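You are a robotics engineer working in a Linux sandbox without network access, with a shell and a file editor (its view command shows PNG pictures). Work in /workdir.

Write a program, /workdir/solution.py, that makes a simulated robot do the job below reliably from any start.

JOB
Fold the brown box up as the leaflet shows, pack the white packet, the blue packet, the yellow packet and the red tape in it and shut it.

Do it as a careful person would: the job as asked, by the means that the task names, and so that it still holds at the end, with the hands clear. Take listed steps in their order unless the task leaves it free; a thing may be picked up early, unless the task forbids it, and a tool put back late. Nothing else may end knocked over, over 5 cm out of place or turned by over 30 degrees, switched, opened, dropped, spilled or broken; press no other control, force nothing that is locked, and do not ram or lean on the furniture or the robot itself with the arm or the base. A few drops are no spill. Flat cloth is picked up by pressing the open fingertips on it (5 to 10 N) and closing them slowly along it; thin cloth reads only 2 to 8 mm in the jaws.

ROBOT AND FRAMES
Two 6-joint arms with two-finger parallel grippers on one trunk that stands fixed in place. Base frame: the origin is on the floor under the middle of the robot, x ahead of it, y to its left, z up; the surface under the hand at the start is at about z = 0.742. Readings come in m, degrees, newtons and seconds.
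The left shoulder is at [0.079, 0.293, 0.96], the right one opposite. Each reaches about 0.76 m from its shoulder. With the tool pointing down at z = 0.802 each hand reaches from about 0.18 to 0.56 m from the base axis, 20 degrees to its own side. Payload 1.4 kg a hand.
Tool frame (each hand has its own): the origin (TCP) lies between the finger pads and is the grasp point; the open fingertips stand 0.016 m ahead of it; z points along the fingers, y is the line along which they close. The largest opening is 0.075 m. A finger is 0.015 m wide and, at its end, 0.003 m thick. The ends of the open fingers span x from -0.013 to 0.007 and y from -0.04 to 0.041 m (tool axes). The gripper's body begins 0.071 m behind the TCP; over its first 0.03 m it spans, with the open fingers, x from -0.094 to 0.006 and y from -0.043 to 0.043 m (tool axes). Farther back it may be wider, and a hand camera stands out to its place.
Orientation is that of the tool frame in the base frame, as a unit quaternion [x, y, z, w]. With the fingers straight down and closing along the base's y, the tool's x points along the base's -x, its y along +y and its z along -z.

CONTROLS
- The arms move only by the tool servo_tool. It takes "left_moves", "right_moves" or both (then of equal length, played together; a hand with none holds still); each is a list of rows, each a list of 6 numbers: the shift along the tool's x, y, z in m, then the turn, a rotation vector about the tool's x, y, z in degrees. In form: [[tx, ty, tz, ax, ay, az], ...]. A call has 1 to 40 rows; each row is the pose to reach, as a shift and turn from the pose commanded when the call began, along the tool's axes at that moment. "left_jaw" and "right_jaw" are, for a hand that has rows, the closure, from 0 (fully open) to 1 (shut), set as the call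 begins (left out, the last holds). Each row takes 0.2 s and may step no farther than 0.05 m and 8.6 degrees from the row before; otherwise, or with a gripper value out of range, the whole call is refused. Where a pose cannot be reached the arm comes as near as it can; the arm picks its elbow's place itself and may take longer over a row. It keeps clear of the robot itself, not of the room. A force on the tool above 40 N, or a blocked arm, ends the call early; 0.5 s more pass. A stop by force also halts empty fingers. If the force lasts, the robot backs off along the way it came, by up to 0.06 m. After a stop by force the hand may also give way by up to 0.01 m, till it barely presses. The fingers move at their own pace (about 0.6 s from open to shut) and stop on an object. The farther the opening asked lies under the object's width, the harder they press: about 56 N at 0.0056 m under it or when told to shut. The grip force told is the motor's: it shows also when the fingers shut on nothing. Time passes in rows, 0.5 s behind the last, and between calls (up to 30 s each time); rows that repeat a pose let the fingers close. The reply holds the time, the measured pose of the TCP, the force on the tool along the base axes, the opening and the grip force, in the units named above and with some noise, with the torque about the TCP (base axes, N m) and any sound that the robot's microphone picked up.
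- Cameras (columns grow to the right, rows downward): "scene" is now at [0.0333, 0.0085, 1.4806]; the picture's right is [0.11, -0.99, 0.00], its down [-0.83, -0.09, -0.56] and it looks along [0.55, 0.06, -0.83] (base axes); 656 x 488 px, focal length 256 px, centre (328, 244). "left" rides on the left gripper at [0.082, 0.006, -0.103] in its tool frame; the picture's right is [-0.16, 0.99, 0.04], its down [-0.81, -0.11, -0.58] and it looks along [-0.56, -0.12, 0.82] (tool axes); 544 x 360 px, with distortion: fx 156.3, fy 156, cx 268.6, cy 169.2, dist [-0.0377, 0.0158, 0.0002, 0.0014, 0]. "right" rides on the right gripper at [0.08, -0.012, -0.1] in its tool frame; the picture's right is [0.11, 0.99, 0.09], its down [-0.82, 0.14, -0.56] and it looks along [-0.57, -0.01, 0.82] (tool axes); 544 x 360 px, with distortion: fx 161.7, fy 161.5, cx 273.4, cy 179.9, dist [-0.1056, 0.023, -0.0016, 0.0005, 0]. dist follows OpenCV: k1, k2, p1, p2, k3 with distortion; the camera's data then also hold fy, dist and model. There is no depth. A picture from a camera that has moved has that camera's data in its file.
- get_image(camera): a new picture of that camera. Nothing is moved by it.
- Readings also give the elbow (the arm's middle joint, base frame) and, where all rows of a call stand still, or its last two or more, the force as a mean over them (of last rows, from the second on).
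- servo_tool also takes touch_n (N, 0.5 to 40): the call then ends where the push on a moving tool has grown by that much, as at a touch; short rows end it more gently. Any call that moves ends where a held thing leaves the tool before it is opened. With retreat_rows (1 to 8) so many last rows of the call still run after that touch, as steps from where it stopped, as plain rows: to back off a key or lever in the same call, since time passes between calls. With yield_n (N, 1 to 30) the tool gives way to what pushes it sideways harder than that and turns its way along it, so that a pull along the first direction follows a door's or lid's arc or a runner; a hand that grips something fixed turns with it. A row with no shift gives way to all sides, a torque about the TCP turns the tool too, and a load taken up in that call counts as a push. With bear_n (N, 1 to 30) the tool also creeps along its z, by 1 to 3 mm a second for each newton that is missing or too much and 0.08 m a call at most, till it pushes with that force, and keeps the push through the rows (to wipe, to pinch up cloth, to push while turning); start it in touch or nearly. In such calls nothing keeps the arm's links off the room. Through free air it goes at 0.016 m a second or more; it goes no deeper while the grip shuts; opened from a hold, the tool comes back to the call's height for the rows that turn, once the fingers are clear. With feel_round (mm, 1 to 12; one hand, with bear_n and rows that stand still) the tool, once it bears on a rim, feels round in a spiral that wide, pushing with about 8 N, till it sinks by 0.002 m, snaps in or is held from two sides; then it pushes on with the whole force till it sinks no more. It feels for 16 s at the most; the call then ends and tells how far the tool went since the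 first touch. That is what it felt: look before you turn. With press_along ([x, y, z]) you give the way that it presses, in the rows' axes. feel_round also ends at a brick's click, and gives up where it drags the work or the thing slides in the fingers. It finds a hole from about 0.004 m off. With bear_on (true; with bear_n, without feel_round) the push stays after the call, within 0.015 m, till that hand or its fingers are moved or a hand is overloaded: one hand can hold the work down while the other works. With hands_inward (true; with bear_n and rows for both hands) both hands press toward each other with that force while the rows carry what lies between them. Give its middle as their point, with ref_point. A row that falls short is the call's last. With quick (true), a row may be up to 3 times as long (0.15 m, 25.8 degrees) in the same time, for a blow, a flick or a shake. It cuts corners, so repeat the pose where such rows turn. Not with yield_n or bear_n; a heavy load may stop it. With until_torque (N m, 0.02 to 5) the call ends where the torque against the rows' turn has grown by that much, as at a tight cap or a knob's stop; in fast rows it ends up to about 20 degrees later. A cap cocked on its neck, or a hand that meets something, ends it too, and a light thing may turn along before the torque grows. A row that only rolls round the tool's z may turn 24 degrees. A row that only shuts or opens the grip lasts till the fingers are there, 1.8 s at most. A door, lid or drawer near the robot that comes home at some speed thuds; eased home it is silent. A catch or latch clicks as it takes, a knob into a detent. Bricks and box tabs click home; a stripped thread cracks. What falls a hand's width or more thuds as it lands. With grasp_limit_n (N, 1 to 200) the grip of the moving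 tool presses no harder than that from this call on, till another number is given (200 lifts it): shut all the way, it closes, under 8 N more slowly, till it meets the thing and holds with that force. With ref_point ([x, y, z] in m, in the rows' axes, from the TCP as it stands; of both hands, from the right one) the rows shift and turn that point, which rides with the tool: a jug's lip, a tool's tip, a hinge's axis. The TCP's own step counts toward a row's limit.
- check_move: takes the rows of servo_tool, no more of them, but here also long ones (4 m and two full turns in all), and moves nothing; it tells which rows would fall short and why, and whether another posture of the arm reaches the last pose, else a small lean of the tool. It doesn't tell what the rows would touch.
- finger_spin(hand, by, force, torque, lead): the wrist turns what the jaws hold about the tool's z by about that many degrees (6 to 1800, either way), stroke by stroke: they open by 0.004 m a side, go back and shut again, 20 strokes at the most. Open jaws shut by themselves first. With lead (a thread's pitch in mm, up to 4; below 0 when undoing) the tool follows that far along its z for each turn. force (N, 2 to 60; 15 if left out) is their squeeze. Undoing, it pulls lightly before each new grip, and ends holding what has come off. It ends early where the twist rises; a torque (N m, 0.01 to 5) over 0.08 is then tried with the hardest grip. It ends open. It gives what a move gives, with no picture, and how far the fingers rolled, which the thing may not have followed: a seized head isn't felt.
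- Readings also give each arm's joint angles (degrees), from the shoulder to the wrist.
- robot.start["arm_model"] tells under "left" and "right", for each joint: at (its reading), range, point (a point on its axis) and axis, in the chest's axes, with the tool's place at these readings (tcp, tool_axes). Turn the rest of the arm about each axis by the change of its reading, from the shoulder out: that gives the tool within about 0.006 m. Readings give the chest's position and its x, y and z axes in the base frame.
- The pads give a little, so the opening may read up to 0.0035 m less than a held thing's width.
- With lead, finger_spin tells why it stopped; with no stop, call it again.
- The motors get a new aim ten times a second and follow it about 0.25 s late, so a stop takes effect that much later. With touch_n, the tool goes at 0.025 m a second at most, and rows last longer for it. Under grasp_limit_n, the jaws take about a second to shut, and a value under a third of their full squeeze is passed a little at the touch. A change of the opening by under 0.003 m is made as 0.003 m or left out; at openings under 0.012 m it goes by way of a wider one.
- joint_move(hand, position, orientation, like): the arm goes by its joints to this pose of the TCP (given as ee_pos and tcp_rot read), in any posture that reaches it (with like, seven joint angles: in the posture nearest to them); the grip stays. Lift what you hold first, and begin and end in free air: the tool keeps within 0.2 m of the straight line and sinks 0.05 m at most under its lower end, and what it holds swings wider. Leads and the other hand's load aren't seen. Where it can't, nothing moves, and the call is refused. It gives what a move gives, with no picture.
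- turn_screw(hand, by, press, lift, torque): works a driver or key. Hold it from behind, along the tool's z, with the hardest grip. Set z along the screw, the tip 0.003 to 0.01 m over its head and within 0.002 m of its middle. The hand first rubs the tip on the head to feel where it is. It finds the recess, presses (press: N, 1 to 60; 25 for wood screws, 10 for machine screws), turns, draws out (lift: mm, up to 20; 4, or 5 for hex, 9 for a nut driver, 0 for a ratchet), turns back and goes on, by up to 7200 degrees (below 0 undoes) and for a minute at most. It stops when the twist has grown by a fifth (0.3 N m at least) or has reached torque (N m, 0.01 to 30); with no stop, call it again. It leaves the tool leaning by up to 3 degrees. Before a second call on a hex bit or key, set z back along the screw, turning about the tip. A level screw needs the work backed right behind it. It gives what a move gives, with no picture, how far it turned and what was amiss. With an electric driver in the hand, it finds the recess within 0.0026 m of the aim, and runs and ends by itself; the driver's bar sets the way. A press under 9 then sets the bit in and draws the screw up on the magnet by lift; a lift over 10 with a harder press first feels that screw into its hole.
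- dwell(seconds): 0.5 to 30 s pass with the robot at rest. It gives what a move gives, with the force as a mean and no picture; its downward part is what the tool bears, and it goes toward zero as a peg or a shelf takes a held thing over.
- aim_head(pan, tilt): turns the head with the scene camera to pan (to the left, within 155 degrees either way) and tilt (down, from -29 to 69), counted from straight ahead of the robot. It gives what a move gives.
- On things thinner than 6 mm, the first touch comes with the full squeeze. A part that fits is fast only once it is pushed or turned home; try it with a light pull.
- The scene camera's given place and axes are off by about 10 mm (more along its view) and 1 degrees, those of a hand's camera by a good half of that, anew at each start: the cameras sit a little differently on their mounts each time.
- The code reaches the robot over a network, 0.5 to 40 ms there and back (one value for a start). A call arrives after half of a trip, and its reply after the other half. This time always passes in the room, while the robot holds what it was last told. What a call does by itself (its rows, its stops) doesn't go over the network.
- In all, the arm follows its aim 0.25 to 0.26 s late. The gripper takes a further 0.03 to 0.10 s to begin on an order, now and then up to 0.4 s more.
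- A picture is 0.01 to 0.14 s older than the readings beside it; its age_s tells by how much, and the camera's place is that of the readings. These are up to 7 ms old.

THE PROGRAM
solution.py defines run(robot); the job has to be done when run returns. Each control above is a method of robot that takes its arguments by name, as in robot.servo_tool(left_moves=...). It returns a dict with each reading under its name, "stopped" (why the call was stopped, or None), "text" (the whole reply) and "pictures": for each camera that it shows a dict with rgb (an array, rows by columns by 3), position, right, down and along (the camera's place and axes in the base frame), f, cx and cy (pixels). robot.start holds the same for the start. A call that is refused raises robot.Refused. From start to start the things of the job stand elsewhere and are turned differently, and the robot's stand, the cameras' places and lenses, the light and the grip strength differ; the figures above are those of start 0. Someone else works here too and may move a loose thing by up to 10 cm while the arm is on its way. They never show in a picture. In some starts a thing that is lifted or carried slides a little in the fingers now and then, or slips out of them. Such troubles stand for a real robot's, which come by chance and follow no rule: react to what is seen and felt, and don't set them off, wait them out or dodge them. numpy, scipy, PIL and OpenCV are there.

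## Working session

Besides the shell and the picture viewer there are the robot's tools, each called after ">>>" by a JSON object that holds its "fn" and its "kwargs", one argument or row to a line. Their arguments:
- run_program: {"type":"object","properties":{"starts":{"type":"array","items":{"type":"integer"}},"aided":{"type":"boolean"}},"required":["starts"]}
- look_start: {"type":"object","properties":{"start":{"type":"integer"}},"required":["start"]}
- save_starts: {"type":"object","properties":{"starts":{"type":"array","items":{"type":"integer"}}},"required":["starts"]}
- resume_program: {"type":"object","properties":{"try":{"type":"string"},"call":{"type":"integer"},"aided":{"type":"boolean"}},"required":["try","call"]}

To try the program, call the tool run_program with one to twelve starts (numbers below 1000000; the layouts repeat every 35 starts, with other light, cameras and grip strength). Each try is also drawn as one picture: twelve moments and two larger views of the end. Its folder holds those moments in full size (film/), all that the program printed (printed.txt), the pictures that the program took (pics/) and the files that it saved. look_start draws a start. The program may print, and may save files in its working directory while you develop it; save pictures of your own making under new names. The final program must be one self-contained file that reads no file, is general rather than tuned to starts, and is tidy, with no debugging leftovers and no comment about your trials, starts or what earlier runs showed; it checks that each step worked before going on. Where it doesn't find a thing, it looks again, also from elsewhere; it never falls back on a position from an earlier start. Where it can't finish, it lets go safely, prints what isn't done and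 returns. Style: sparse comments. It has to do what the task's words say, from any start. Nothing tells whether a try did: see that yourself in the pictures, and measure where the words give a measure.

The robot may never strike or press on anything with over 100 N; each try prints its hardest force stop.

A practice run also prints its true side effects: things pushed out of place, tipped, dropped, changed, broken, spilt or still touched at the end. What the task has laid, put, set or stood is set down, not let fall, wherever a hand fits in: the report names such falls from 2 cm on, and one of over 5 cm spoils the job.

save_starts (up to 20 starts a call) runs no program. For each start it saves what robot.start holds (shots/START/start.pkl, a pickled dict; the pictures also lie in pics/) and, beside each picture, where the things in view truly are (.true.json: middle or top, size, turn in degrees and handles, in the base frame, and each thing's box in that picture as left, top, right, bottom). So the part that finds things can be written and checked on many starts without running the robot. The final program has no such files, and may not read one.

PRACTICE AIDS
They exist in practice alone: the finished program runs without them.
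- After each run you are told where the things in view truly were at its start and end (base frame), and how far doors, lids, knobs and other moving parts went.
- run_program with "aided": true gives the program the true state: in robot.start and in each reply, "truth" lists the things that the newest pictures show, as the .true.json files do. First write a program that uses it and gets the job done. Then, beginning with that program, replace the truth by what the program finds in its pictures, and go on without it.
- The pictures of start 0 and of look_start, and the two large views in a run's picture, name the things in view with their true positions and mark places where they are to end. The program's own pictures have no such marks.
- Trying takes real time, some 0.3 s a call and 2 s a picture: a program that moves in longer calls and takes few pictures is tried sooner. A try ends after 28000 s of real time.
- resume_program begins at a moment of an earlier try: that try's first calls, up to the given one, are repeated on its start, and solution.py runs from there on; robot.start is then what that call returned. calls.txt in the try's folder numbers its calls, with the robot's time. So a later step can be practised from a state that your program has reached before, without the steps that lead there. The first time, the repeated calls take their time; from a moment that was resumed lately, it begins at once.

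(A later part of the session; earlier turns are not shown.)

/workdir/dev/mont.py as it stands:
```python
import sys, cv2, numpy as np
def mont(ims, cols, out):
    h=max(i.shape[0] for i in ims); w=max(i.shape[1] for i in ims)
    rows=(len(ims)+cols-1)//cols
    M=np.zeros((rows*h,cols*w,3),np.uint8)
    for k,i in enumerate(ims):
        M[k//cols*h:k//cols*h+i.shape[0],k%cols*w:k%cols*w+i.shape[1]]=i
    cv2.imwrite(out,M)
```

```bash
cd /workdir; cat > solution.py <<'E'
import numpy as np, json, pickle
from scipy.spatial.transform import Rotation as Rot

def pose(r, h):
    return np.array(r[h+'_ee_pos']), Rot.from_quat(r[h+'_tcp_rot']).as_matrix()

def rows(p0,R0,p1,R1,n):
    rv=Rot.from_matrix(R0.T@R1).as_rotvec(degrees=True)
    d=R0.T@(p1-p0)
    return [list(d*k/n)+list(rv*k/n) for k in range(1,n+1)]

DOWN=np.diag([-1.,1,-1])
def run(robot):
    r=robot.start
    log=[]
    C={h:pose(r,h) for h in ('left','right')}
    def go(n=20,**g):
        a={h+'_moves':rows(*C[h],np.array(p),R,n) for h,(p,R) in g.items()}
        r=robot.servo_tool(**a)
        for h,(p,R) in g.items(): C[h]=(np.array(p),R)
        print(g.keys(),[p for p,R in g.values()]); print(r['text']); print([k for k in r], list(r['pictures']))
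        log.append(r.get('truth'))
        return r
    def pic(c):
        r=robot.get_image(camera=c)
        print(r['text']); print([k for k in r])
        log.append(r.get('truth'))
    go(left=([0.25,0.45,1.0],DOWN),right=([0.2,-0.5,1.0],DOWN))
    r=robot.aim_head(pan=-12,tilt=56); print(r['text'], list(r['pictures']))
    pic('scene')
    Ry=lambda a:Rot.from_euler('y',a,degrees=True).as_matrix()
    go(right=([0.40,-0.40,0.9],Ry(25)@DOWN)); pic('right')
    go(right=([0.40,-0.25,0.9],Ry(25)@DOWN)); pic('right')
    go(right=([0.40,-0.10,0.9],Ry(25)@DOWN)); pic('right')
    go(right=([0.42,-0.0,0.82],Ry(25)@DOWN)); pic('right')
    go(right=([0.55,-0.0,0.95],Ry(-30)@DOWN)); pic('right')
    go(right=([0.66,-0.05,0.98],Ry(-45)@DOWN)); pic('right')
    go(right=([0.66,-0.18,0.98],Ry(-45)@DOWN)); pic('right')
    go(right=([0.66,-0.30,0.98],Ry(-45)@DOWN)); pic('right')
    print(robot.check_move(right_moves=[[0,0,0.3,0,0,0]]))
    json.dump(log,open('truth.json','w'))
E
```

```text
(no output)
```

>>> {"fn": "run_program", "kwargs": {
  "starts": [0],
  "aided": true
}}

```text
start 0: the program ran to its end; ended at 41 s after 20 calls; force stops 0; side effects: none; picture: runs/004_start0/film.png
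truly, at the start (base frame, m): brown box middle [0.477, -0.112, 0.743], turned -168.0 degrees; white packet middle [0.636, 0.15, 0.753], turned -162.0 degrees; brown box inside top [0.477, -0.113, 0.745], turned -168.0 degrees; blue packet middle [0.384, 0.172, 0.752], turned 8.0 degrees; yellow packet middle [0.716, 0.172, 0.752], turned 163.0 degrees; red tape middle [0.513, 0.161, 0.751], turned -162.0 degrees; brown box right side middle [0.362, -0.136, 0.743], turned to 0.0 degrees (shut 90.0, open 0.0); brown box right front ear middle [0.337, -0.016, 0.743], turned to -0.0 degrees (shut 90.0, open 0.0); large buffing wheel middle [0.311, 0.322, 0.749], turned -113.0 degrees; brown box inner wall middle [0.44, 0.064, 0.743], turned to 0.0 degrees (shut 90.0, open 0.0); brown box right back ear middle [0.387, -0.255, 0.743], turned to 0.0 degrees (shut 90.0, open 0.0); brown box wall top middle [0.446, 0.036, 0.743], turned to -0.0 degrees (shut 90.0, open 0.0); small buffing wheel middle [0.431, 0.339, 0.749], turned -111.0 degrees; brown box front wall middle [0.451, 0.008, 0.743], turned to -0.0 degrees (shut 90.0, open 0.0); knurled nut middle [0.513, 0.301, 0.749], turned 61.0 degrees; medium buffing wheel middle [0.198, 0.311, 0.749], turned -28.0 degrees
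truly, at the end (base frame, m): brown box middle [0.477, -0.112, 0.743], turned -168.0 degrees; white packet middle [0.636, 0.15, 0.753], turned -162.0 degrees; brown box inside top [0.477, -0.113, 0.745], turned -168.0 degrees; blue packet middle [0.384, 0.172, 0.752], turned 8.0 degrees; yellow packet middle [0.716, 0.172, 0.752], turned 163.0 degrees; red tape middle [0.513, 0.161, 0.751], turned -162.0 degrees; polishing case middle [0.274, 0.587, 0.779], turned -86.0 degrees; brown box left lid wing middle [0.631, -0.327, 0.743], turned to 0.0 degrees (shut 90.0, open 0.0); large buffing wheel middle [0.311, 0.322, 0.749], turned -113.0 degrees; brown box lid middle [0.526, -0.346, 0.743], turned to 0.0 degrees (shut 90.0, open 0.0); medium buffing wheel middle [0.198, 0.311, 0.749], turned -28.0 degrees; brown box lid flap middle [0.549, -0.456, 0.743], turned to 0.0 degrees (shut 90.0, open 0.0); brown box left back ear middle [0.616, -0.207, 0.743], turned to 0.0 degrees (shut 90.0, open 0.0); brown box back wall middle [0.502, -0.231, 0.743], turned to -0.0 degrees (shut 90.0, open 0.0); oil bottle middle [0.478, 0.419, 0.78], turned -70.0 degrees; box leaflet middle [0.791, -0.156, 0.874], turned -86.0 degrees
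truly, parts that move: brown box right side turns from 90 (shut) to 0 (open) degrees: 0 at the start, 0 to 0 on the way, 0 at the end; brown box right front ear turns from 90 (shut) to 0 (open) degrees: -0 at the start, -0 to -0 on the way, -0 at the end; brown box inner wall turns from 90 (shut) to 0 (open) degrees: 0 at the start, 0 to 0 on the way, 0 at the end; brown box right back ear turns from 90 (shut) to 0 (open) degrees: 0 at the start, 0 to 0 on the way, 0 at the end; brown box wall top turns from 90 (shut) to 0 (open) degrees: -0 at the start, -0 to -0 on the way, -0 at the end; brown box front wall turns from 90 (shut) to 0 (open) degrees: -0 at the start, -0 to -0 on the way, -0 at the end; brown box right lid wing turns from 90 (shut) to 0 (open) degrees: 0 at the start, 0 to 0 on the way, 0 at the end; brown box lid turns from 90 (shut) to 0 (open) degrees: 0 at the start, 0 to 0 on the way, 0 at the end
t': 0, 'foot_top_z': [0.742, 0.745]}, {'name': 'white packet', 'centre': [0.636, 0.15, 0.753], 'size': [0.058, 0.046, 0.022], 'yaw': -162.0, 'tilt': 0, 'foot_top_z': [0.742, 0.764]}, {'name': 'brown box inside', 'top': [0.477, -0.113, 0.745], 'size': [0.156, 0.156], 'yaw': -168.0}, {'name': 'blue packet', 'centre': [0.384, 0.172, 0.752], 'size': [0.058, 0.042, 0.021], 'yaw': 8.0, 'tilt': 0, 'foot_top_z': [0.742, 0.763]}, {'name': 'yellow packet', 'centre': [0.716, 0.172, 0.752], 'size': [0.055, 0.036, 0.02], 'yaw': 163.0, 'tilt': 0, 'foot_top_z': [0.742, 0.762]}, {'name': 'red tape', 'centre': [0.513, 0.161, 0.751], 'size': [0.054, 0.054, 0.019], 'yaw': -162.0, 'tilt': 0, 'foot_top_z': [0.742, 0.761]}, {'name': 'polishing case', 'centre': [0.274, 0.587, 0.779], 'size': [0.36, 0.208, 0.074], 'yaw': -86.0, 'tilt': 0, 'foot_top_z': [0.742, 0.816]}, {'name':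 'brown box left lid wing', 'centre': [0.631, -0.327, 0.743], 'handles': [[0.648, -0.336, 0.743]], 'moves': 'turns', 'axis': [0.21, -0.98, 0.0], 'pivot': [0.611, -0.328, 0.743], 'now': 0.0, 'shut_open': [90.0, 0.0]}, {'name': 'large buffing wheel', 'centre': [0.311, 0.322, 0.749], 'size': [0.054, 0.054, 0.014], 'yaw': -113.0, 'tilt': 0, 'foot_top_z': [0.742, 0.756]}, {'name': 'brown box lid', 'centre': [0.526, -0.346, 0.743], 'moves': 'turns', 'axis': [-0.98, -0.21, 0.0], 'pivot': [0.507, -0.256, 0.743], 'now': 0.0, 'shut_open': [90.0, 0.0]}, {'name': 'medium buffing wheel', 'centre': [0.198, 0.311, 0.749], 'size': [0.044, 0.044, 0.014], 'yaw': -28.0, 'tilt': 0, 'foot_top_z': [0.742, 0.756]}, {'name': 'brown box lid flap', 'centre': [0.549, -0.456, 0.743], 'handles': [[0.552, -0.47, 0.743]], 'moves': 'turns', 'axis': [-0.98, -0.21, 0.0], 'pivot': [0.544, -0.435, 0.743], 'now': 0.0, 'shut_open': [90.0, 0.0]}, {'name': 'brown box left back ear', 'centre': [0.616, -0.207, 0.743], 'handles': [[0.611, -0.23, 0.743]], 'moves': 'turns', 'axis': [-0.98, -0.21, 0.0], 'pivot': [0.611, -0.179, 0.743], 'now': 0.0, 'shut_open': [90.0, 0.0]}, {'name': 'brown box back wall', 'centre': [0.502, -0.231, 0.743], 'moves': 'turns', 'axis': [-0.98, -0.21, 0.0], 'pivot': [0.496, -0.206, 0.743], 'now': -0.0, 'shut_open': [90.0, 0.0]}, {'name': 'oil bottle', 'centre': [0.478, 0.419, 0.78], 'size': [0.03, 0.03, 0.076], 'yaw': -70.0, 'tilt': 0, 'foot_top_z': [0.742, 0.818]}, {'name': 'box leaflet', 'centre': [0.791, -0.156, 0.874], 'size': [0.42, 0.193, 0.265], 'yaw': -86.0, 'tilt': 0, 'foot_top_z': [0.742, 1.007]}], 'pictures': {}}
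```

```bash
cd /workdir/runs/004_start0; ls . pics; cat calls.txt | cut -c1-200; cut -c1-400 printed.txt | head -90
```

```text
.:
calls.txt
film
film.png
pics
printed.txt
solution.py
truth.json

pics:
000_left.json
000_left.png
000_right.json
000_right.png
000_scene.json
000_scene.png
004_scene.json
004_scene.png
006_right.json
006_right.png
009_right.json
009_right.png
011_right.json
011_right.png
014_right.json
014_right.png
016_right.json
016_right.png
019_right.json
019_right.png
021_right.json
021_right.png
024_right.json
024_right.png
1 4.5 s servo_tool
2 5.8 s aim_head
3 5.8 s get_image
4 9.7 s servo_tool
5 9.7 s get_image
6 14.2 s servo_tool
7 14.2 s get_image
8 18.1 s servo_tool
9 18.1 s get_image
10 22.7 s servo_tool
11 22.7 s get_image
12 27.2 s servo_tool
13 27.2 s get_image
14 31.9 s servo_tool
15 31.9 s get_image
16 36.5 s servo_tool
17 36.5 s get_image
18 41.0 s servo_tool
19 41.0 s get_image
20 41.0 s check_move
dict_keys(['left', 'right']) [[0.25, 0.45, 1.0], [0.2, -0.5, 1.0]]
time_s: 4.5
left_ee_pos: [0.2493, 0.4497, 0.9988]
left_tcp_rot: [-0.002, 1.0, 0.003, -0.001]
left_wrist_force: [1.2, -1.3, 0.2]
left_ft_torque: [0.01, 0.03, 0.02]
left_opening: 0.075
left_grip_force: 0.0
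left_joint angles: [-32.5, 1.1, 0.0, 99.2, 79.6, 90.4, -32.3]
left_elbow: [0.081, 0.313, 1.2238]
right_ee_pos: [0.1993, -0.5007, 0.9998]
right_tcp_rot: [-0.001, 1.0, -0.003, -0.003]
right_wrist_force: [-0.4, 0.4, -1.0]
right_ft_torque: [-0.06, 0.04, -0.03]
right_opening: 0.075
right_grip_force: 0.1
right_joint angles: [-47.3, 0.0, 0.0, 100.2, 79.8, 90.6, -47.3]
right_elbow: [0.0731, -0.3152, 1.2242]
left joints allow a turn about the tool's z of: [80.0, -160.0]
right joints allow a turn about the tool's z of: [180.0, -70.0]
chest position: [0.0001, -0.0001, 0.9601]
chest axes: [[1.0, 0.0, 0.0], [0.0, 1.0, 0.0], [0.0, 0.0, 1.0]]
head pan, tilt: [6.1, 56.3]
['stopped', 'text', 'time_s', 'left_ee_pos', 'left_tcp_rot', 'left_wrist_force', 'left_ft_torque', 'left_opening', 'left_grip_force', 'left_joint angles', 'left_elbow', 'right_ee_pos', 'right_tcp_rot', 'right_wrist_force', 'right_ft_torque', 'right_opening', 'right_grip_force', 'right_joint angles', 'right_elbow', "left joints allow a turn about the tool's z of", "right joints allow a turn about t
time_s: 5.8
left_ee_pos: [0.2491, 0.4501, 0.9988]
left_tcp_rot: [-0.002, 1.0, 0.003, -0.001]
left_wrist_force: [-0.3, -0.1, 0.0]
left_ft_torque: [0.02, 0.05, 0.01]
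left_opening: 0.075
left_grip_force: 0.1
left_joint angles: [-32.6, 1.1, 0.0, 99.3, 79.5, 90.4, -32.4]
left_elbow: [0.081, 0.313, 1.2238]
right_ee_pos: [0.1996, -0.5004, 0.9998]
right_tcp_rot: [-0.001, 1.0, -0.003, -0.003]
right_wrist_force: [0.1, 1.3, 0.2]
right_ft_torque: [-0.01, 0.04, -0.03]
right_opening: 0.075
right_grip_force: 0.0
right_joint angles: [-47.2, 0.0, 0.0, 100.2, 79.8, 90.5, -47.3]
right_elbow: [0.073, -0.3139, 1.224]
chest position: [0.0001, -0.0001, 0.9601]
chest axes: [[1.0, 0.0, 0.0], [0.0, 1.0, 0.0], [0.0, 0.0, 1.0]]
head pan, tilt: [-12.0, 55.9] []
taken
['stopped', 'text', 'taken', 'truth', 'pictures']
dict_keys(['right']) [[0.4, -0.4, 0.9]]
time_s: 9.7
left_ee_pos: [0.2491, 0.4501, 0.9988]
left_tcp_rot: [-0.002, 1.0, 0.003, -0.001]
left_wrist_force: [-1.2, -0.2, 0.1]
left_ft_torque: [0.02, 0.0, 0.03]
left_opening: 0.075
left_grip_force: 0.0
left_joint angles: [-32.6, 1.1, 0.0, 99.3, 79.5, 90.4, -32.4]
left_elbow: [0.081, 0.313, 1.2238]
right_ee_pos: [0.3588, -0.4209, 0.92]
right_tcp_rot: [0.001, 0.986, -0.001, -0.168]
right_wrist_force: [-0.4, 0.2, -0.5]
right_ft_torque: [0.0, 0.0, 0.01]
right_opening: 0.075
right_grip_force: 0.0
right_joint angles: [-17.0, 39.1, 0.0, 71.9, 87.4, 95.6, -16.0]
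right_elbow: [0.239, -0.355, 1.1649]
right hand out of reach, approached as far as the arm can: row 17 (row 17: joint 4 at its end (1 is at the shoulder); short by 0.013 m and 2.0 degrees)
right joints allow a turn about the tool's z of: [140.0, -100.0]
chest position: [0.0001, -0.0001, 0.9601]
chest axes: [[1.0, 0.0, 0.0], [0.0, 1.0, 0.0], [0.0, 0.0, 1.0]]
head pan, tilt: [-12.0, 55.9]
['stopped', 'text', 'time_s', 'left_ee_pos', 'left_tcp_rot', 'left_wrist_force', 'left_ft_torque', 'left_opening', 'left_grip_force', 'left_joint angles', 'left_elbow', 'right_ee_pos', 'right_tcp_rot', 'right_wrist_force', 'right_ft_torque', 'right_opening', 'right_grip_force', 'right_joint angles', 'right_elbow', 'right hand out of reach, approached as far as the arm can', "right joints allow a t
taken
['stopped', 'text', 'taken', 'truth', 'pictures']
dict_keys(['right']) [[0.4, -0.25, 0.9]]
time_s: 14.2
left_ee_pos: [0.2491, 0.4501, 0.9988]
left_tcp_rot: [-0.002, 1.0, 0.003, -0.001]
left_wrist_force: [-0.5, -1.2, -0.3]
left_ft_torque: [0.01, -0.01, 0.01]
left_opening: 0.075
left_grip_force: 0.1
left_joint angles: [-32.6, 1.1, 0.0, 99.3, 79.5, 90.4, -32.4]
left_elbow: [0.081, 0.313, 1.2238]
right_ee_pos: [0.3584, -0.2711, 0.9179]
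right_tcp_rot: [0.0, 0.985, -0.002, -0.171]
right_wrist_force: [-1.2, -0.8, -0.4]
right_ft_torque: [-0.01, 0.03, 0.03]
right_opening: 0.075
right_grip_force: 0.0
right_joint angles: [4.3, 35.6, 0.0, 78.5, 85.5, 88.8, 4.0]
right_elbow: [0.2331, -0.287, 1.175]
```

View /workdir/runs/004_start0/film.png

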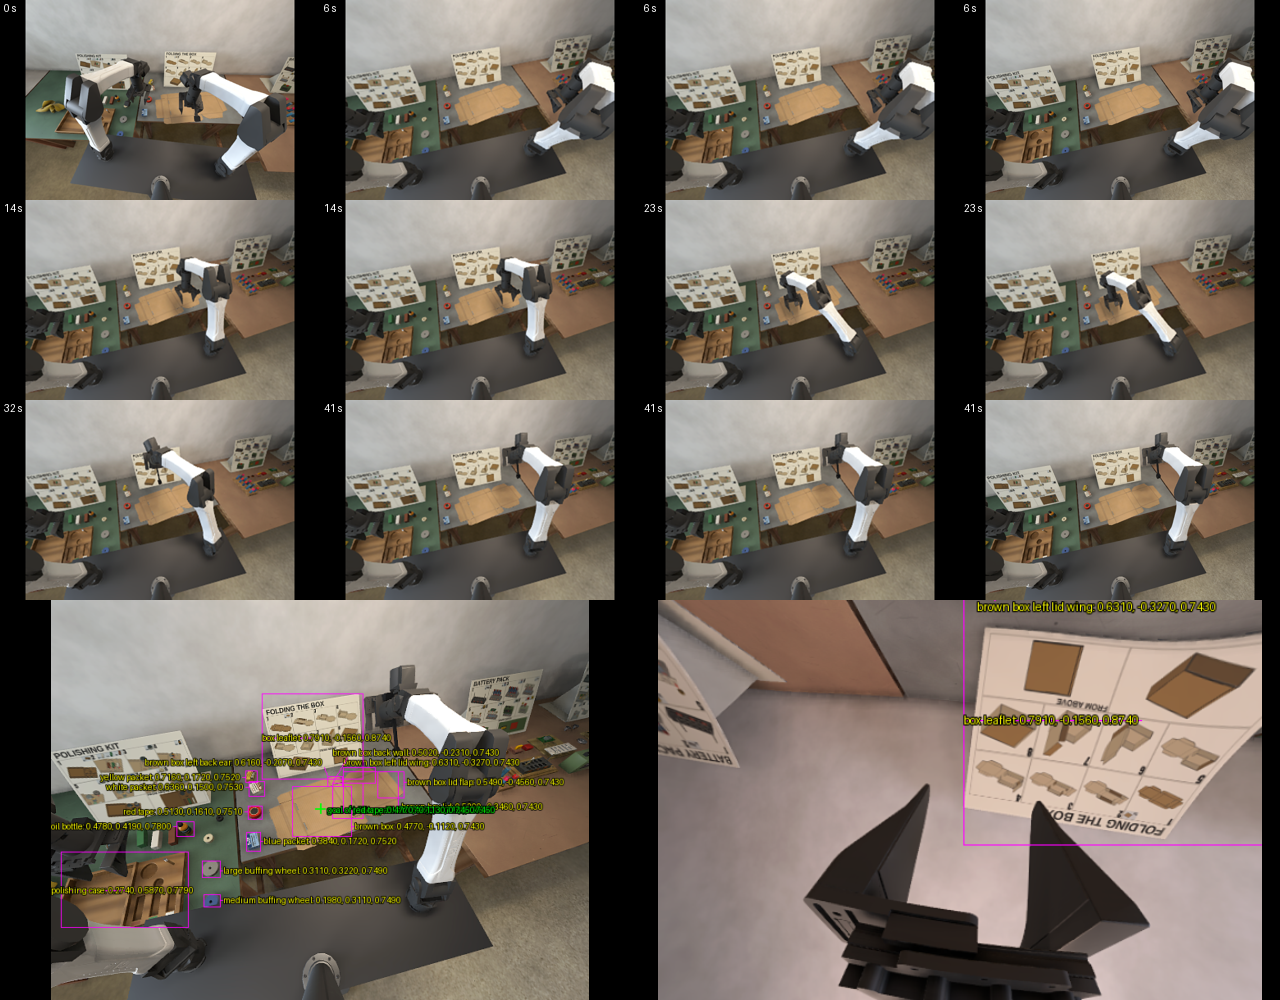

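```bash
cd /workdir; python3 -c "
import sys; sys.path.insert(0,'dev')
from mont import *
d='runs/004_start0/pics/'
mont([cv2.imread(d+f'{i:03d}_right.png')[::-1,::-1] for i in (6,9,11,14,16,19)],3,'view/b.png')
im=cv2.imread(d+'021_right.png')[::-1,::-1]
cv2.imwrite('view/a.png',cv2.resize(im[130:360,100:450],None,fx=5,fy=5,interpolation=cv2.INTER_CUBIC))
im=cv2.imread(d+'004_scene.png')
cv2.imwrite('view/c.png',cv2.resize(im[100:320,210:460],None,fx=5,fy=5,interpolation=cv2.INTER_CUBIC))
"; tail -1 runs/004_start0/printed.txt | cut -c1-600
```

```text
{'stopped': None, 'text': 'right hand would fall short: row 1 (row 1: the arm is stretched; short by 0.14 m and 0.0 degrees; no clear posture reaches the last pose from here)', 'right hand would fall short': 'row 1 (row 1: the arm is stretched; short by 0.14 m and 0.0 degrees; no clear posture reaches the last pose from here)', 'truth': [{'name': 'brown box', 'centre': [0.477, -0.112, 0.743], 'size': [0.183, 0.193, 0.003], 'yaw': -168.0, 'tilt': 0, 'foot_top_z': [0.742, 0.745]}, {'name': 'white packet', 'centre': [0.636, 0.15, 0.753], 'size': [0.058, 0.046, 0.022], 'yaw': -162.0, 'tilt': 0, 'f
```

View /workdir/view/a.png

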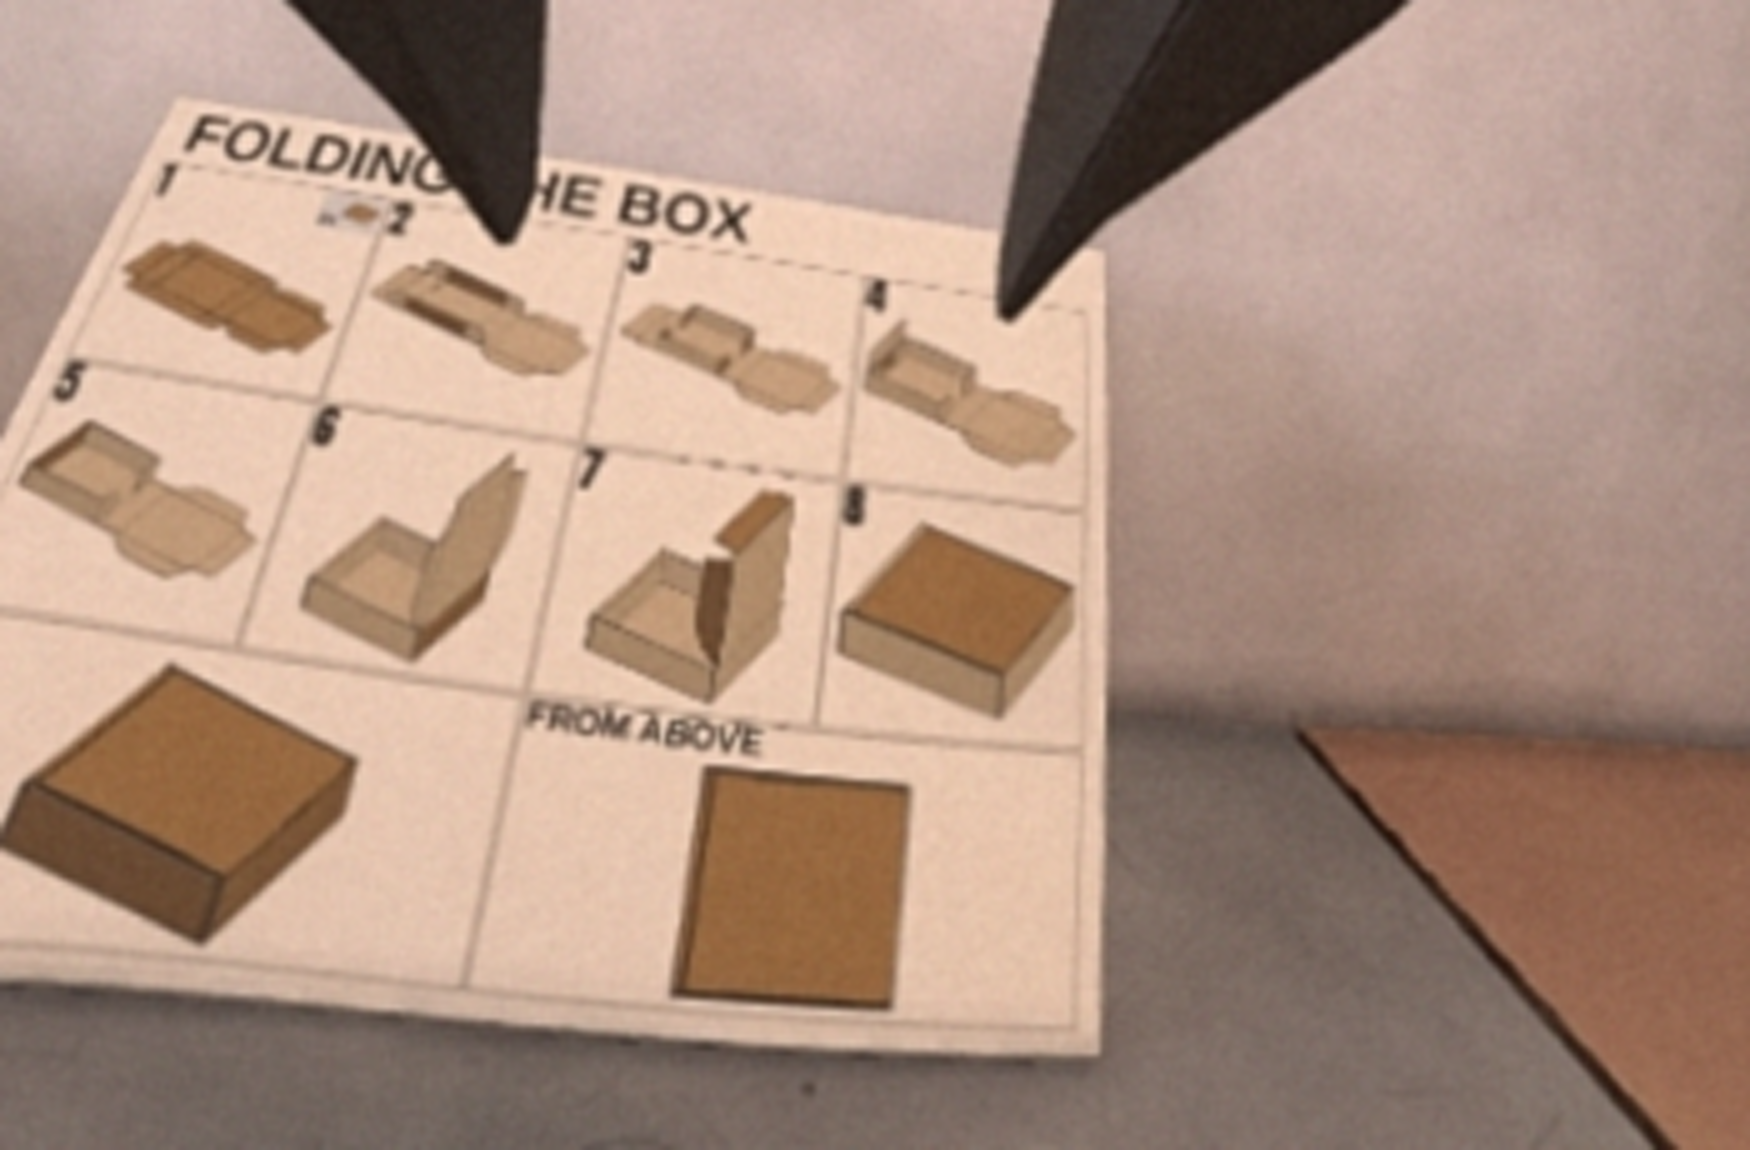

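View /workdir/view/b.png

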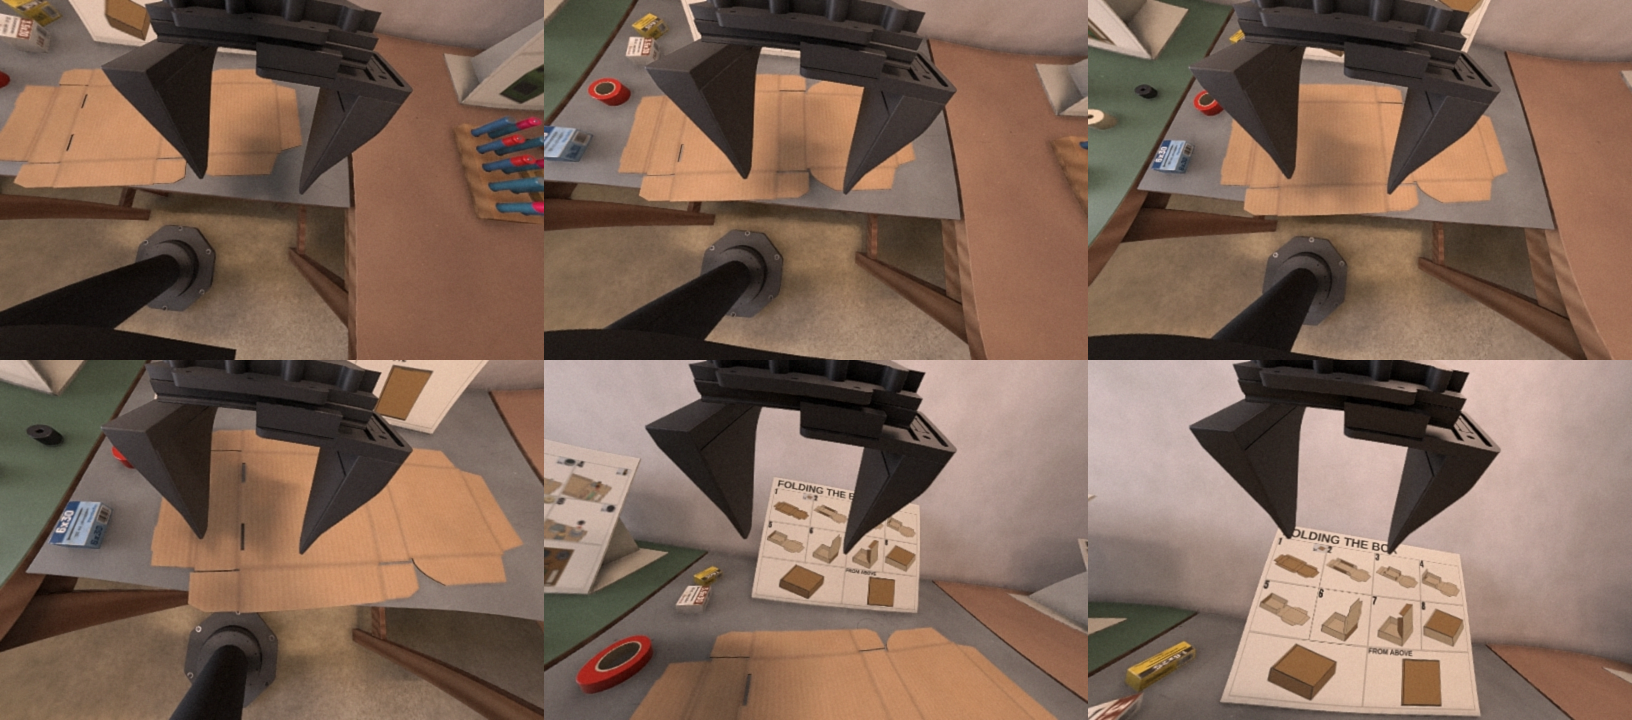

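View /workdir/view/c.png

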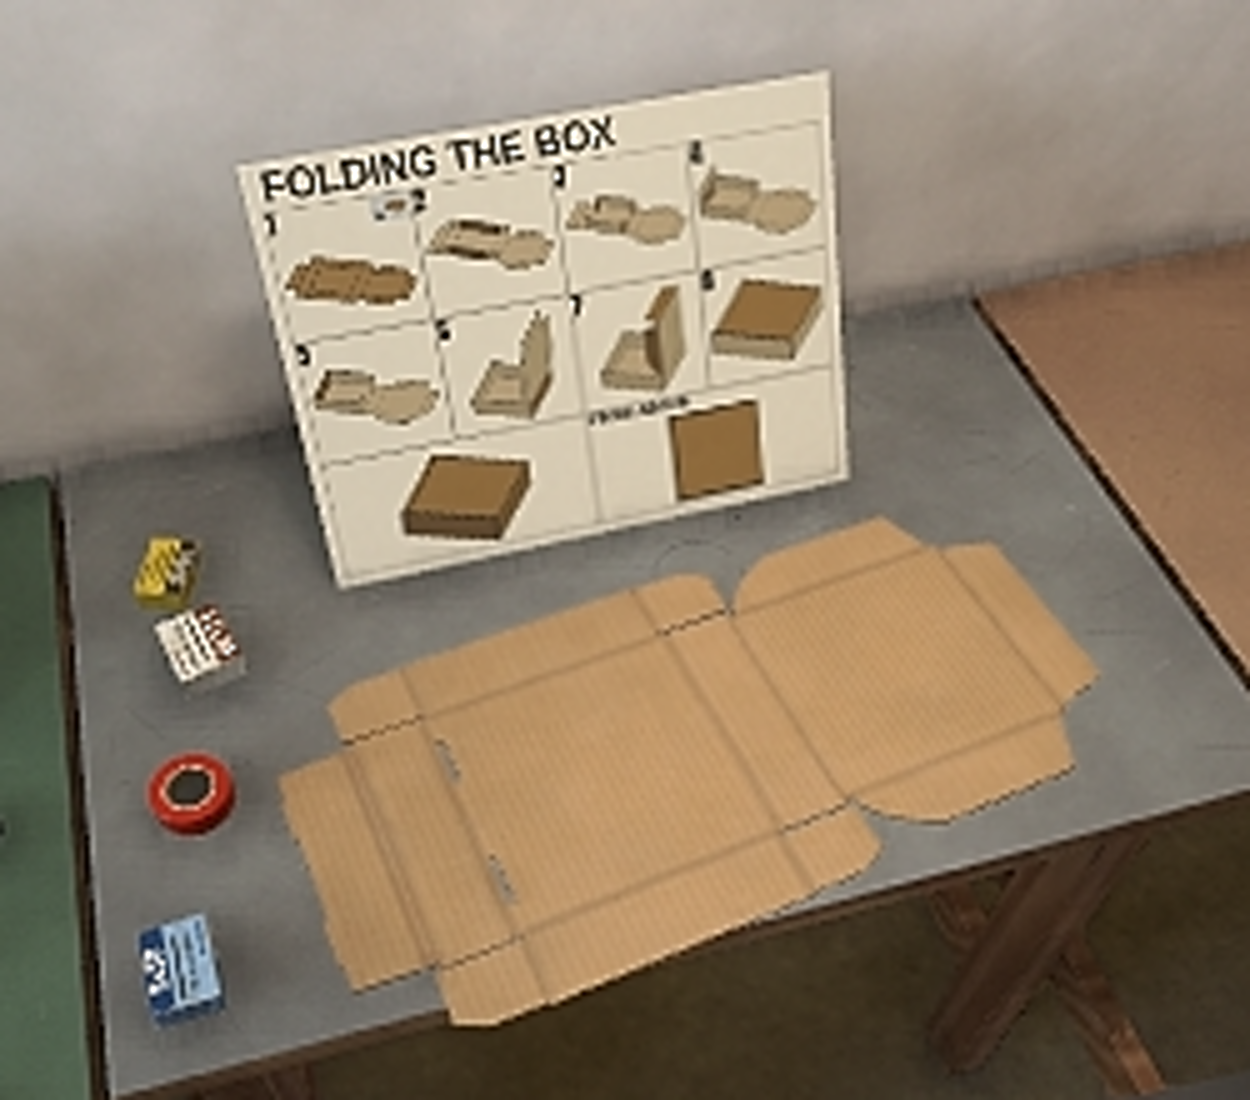

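```bash
cd /workdir; cat > dev/geo.py <<'E'
import json,glob,numpy as np,collections
S=[]
for i in range(35):
    T={}
    for c in ['scene','left','right']:
        for t in json.load(open(f'shots/{i}/pics/000_{c}.true.json'))['things']: T[t['name']]=t
    S.append(T)
T={}
for l in json.load(open('runs/004_start0/truth.json')):
    for t in l or []: T[t['name']]=t
S.append(T)
acc=collections.defaultdict(list)
for T in S:
    b=T['brown box']; a=np.radians(b['yaw']); R=np.array([[np.cos(a),-np.sin(a),0],[np.sin(a),np.cos(a),0],[0,0,1]])
    for n,t in T.items():
        if 'pivot' in t:
            f=lambda p:R.T@(np.array(p)-b['centre'])*1000
            acc[n].append(np.r_[f(t['pivot']),f(t['centre']),R.T@t['axis'],f(t['handles'][0]) if 'handles' in t else [0,0,0]])
np.set_printoptions(precision=1,suppress=True,linewidth=200)
for n,v in sorted(acc.items()): print(n.ljust(28),len(v),np.mean(v,0))
E
python3 dev/geo.py
cat > dev/cam.py <<'E'
import numpy as np, json, cv2
def load(path):
    c=json.load(open(path+'.json')); c['rgb']=cv2.imread(path+'.png')[:,:,::-1].copy()
    for k in ('position','right','down','along'): c[k]=np.array(c[k])
    return c
def proj(c,P):
    d=np.asarray(P)-c['position']; z=d@c['along']; x=d@c['right']/z; y=d@c['down']/z
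    if 'dist' in c:
        k1,k2,p1,p2,k3=c['dist']; r=x*x+y*y; s=1+k1*r+k2*r*r+k3*r**3
        x,y=x*s+2*p1*x*y+p2*(r+2*x*x), y*s+p1*(r+2*y*y)+2*p2*x*y
    return np.stack([c['cx']+c['f']*x,c['cy']+c.get('fy',c['f'])*y],-1)
E
python3 -c "
import sys; sys.path.insert(0,'dev')
from cam import *
a=np.radians(-168); X=np.array([np.cos(a),np.sin(a),0]); Y=np.array([-np.sin(a),np.cos(a),0])
out=[]
for f in ['004_scene','006_right']:
    c=load('runs/004_start0/pics/'+f)
    v,u=np.meshgrid(np.arange(-250,450,0.4),np.arange(-200,200,0.4))
    P=np.array([0.477,-0.112,0.745])+u[...,None]*X/1000+v[...,None]*Y/1000
    q=proj(c,P).astype(np.float32)
    im=cv2.remap(c['rgb'][:,:,::-1],q[...,0],q[...,1],cv2.INTER_CUBIC)
    for x in range(-200,451,50):
        for y in range(-200,201,50): cv2.circle(im,(int((x+250)/.4),int((y+200)/.4)),2,(255,0,0),-1)
    out.append(im)
cv2.imwrite('view/a.png',np.vstack(out))
"
```

```text
brown box back wall          24 [ -0.   96.6   0.   -0.  122.2   0.    1.    0.    0.    0.    0.    0. ]
brown box front wall         31 [   0.1  -96.7    0.     0.2 -122.3    0.    -1.    -0.     0.     0.     0.     0. ]
brown box inner wall         27 [   0.2 -154.3    0.     0.1 -179.6    0.    -1.    -0.     0.     0.2 -196.8    0. ]
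brown box left back ear      4 [-117.6   92.7    0.  -117.   121.7    0.     1.     0.     0.  -106.7  143.4    0. ]
brown box left front ear     7 [-117.7  -93.1    0.  -116.9 -122.5    0.    -1.    -0.     0.  -106.6 -145.1    0. ]
brown box left lid wing      1 [ -86.2  239.1    0.  -105.9  242.3    0.    -0.     1.     0.  -120.7  254.7    0. ]
brown box left side          14 [ -91.5   -0.2    0.  -117.1   -0.     0.    -0.     1.     0.     0.     0.     0. ]
brown box lid                2 [ -0.3 147.4   0.   -0.8 238.8   0.    1.    0.    0.    0.    0.    0. ]
brown box lid flap           1 [  1.6 329.9   0.    1.1 351.5   0.    1.    0.    0.    1.1 365.8   0. ]
brown box right back ear     33 [117.7  93.3   0.  117.  121.9   0.    1.    0.    0.  112.6 143.7   0. ]
brown box right front ear    34 [ 117.9  -93.1    0.   117.  -122.6    0.    -1.    -0.     0.   112.9 -145.2    0. ]
brown box right lid wing     6 [ 87.5 239.1   0.  107.8 242.4   0.    0.   -1.    0.  122.4 254.3   0. ]
brown box right side         35 [ 91.5   0.    0.  117.2   0.    0.    0.   -1.    0.    0.    0.    0. ]
brown box wall top           27 [   0.1 -147.7    0.     0.1 -151.3    0.    -1.    -0.     0.     0.     0.     0. ]
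```

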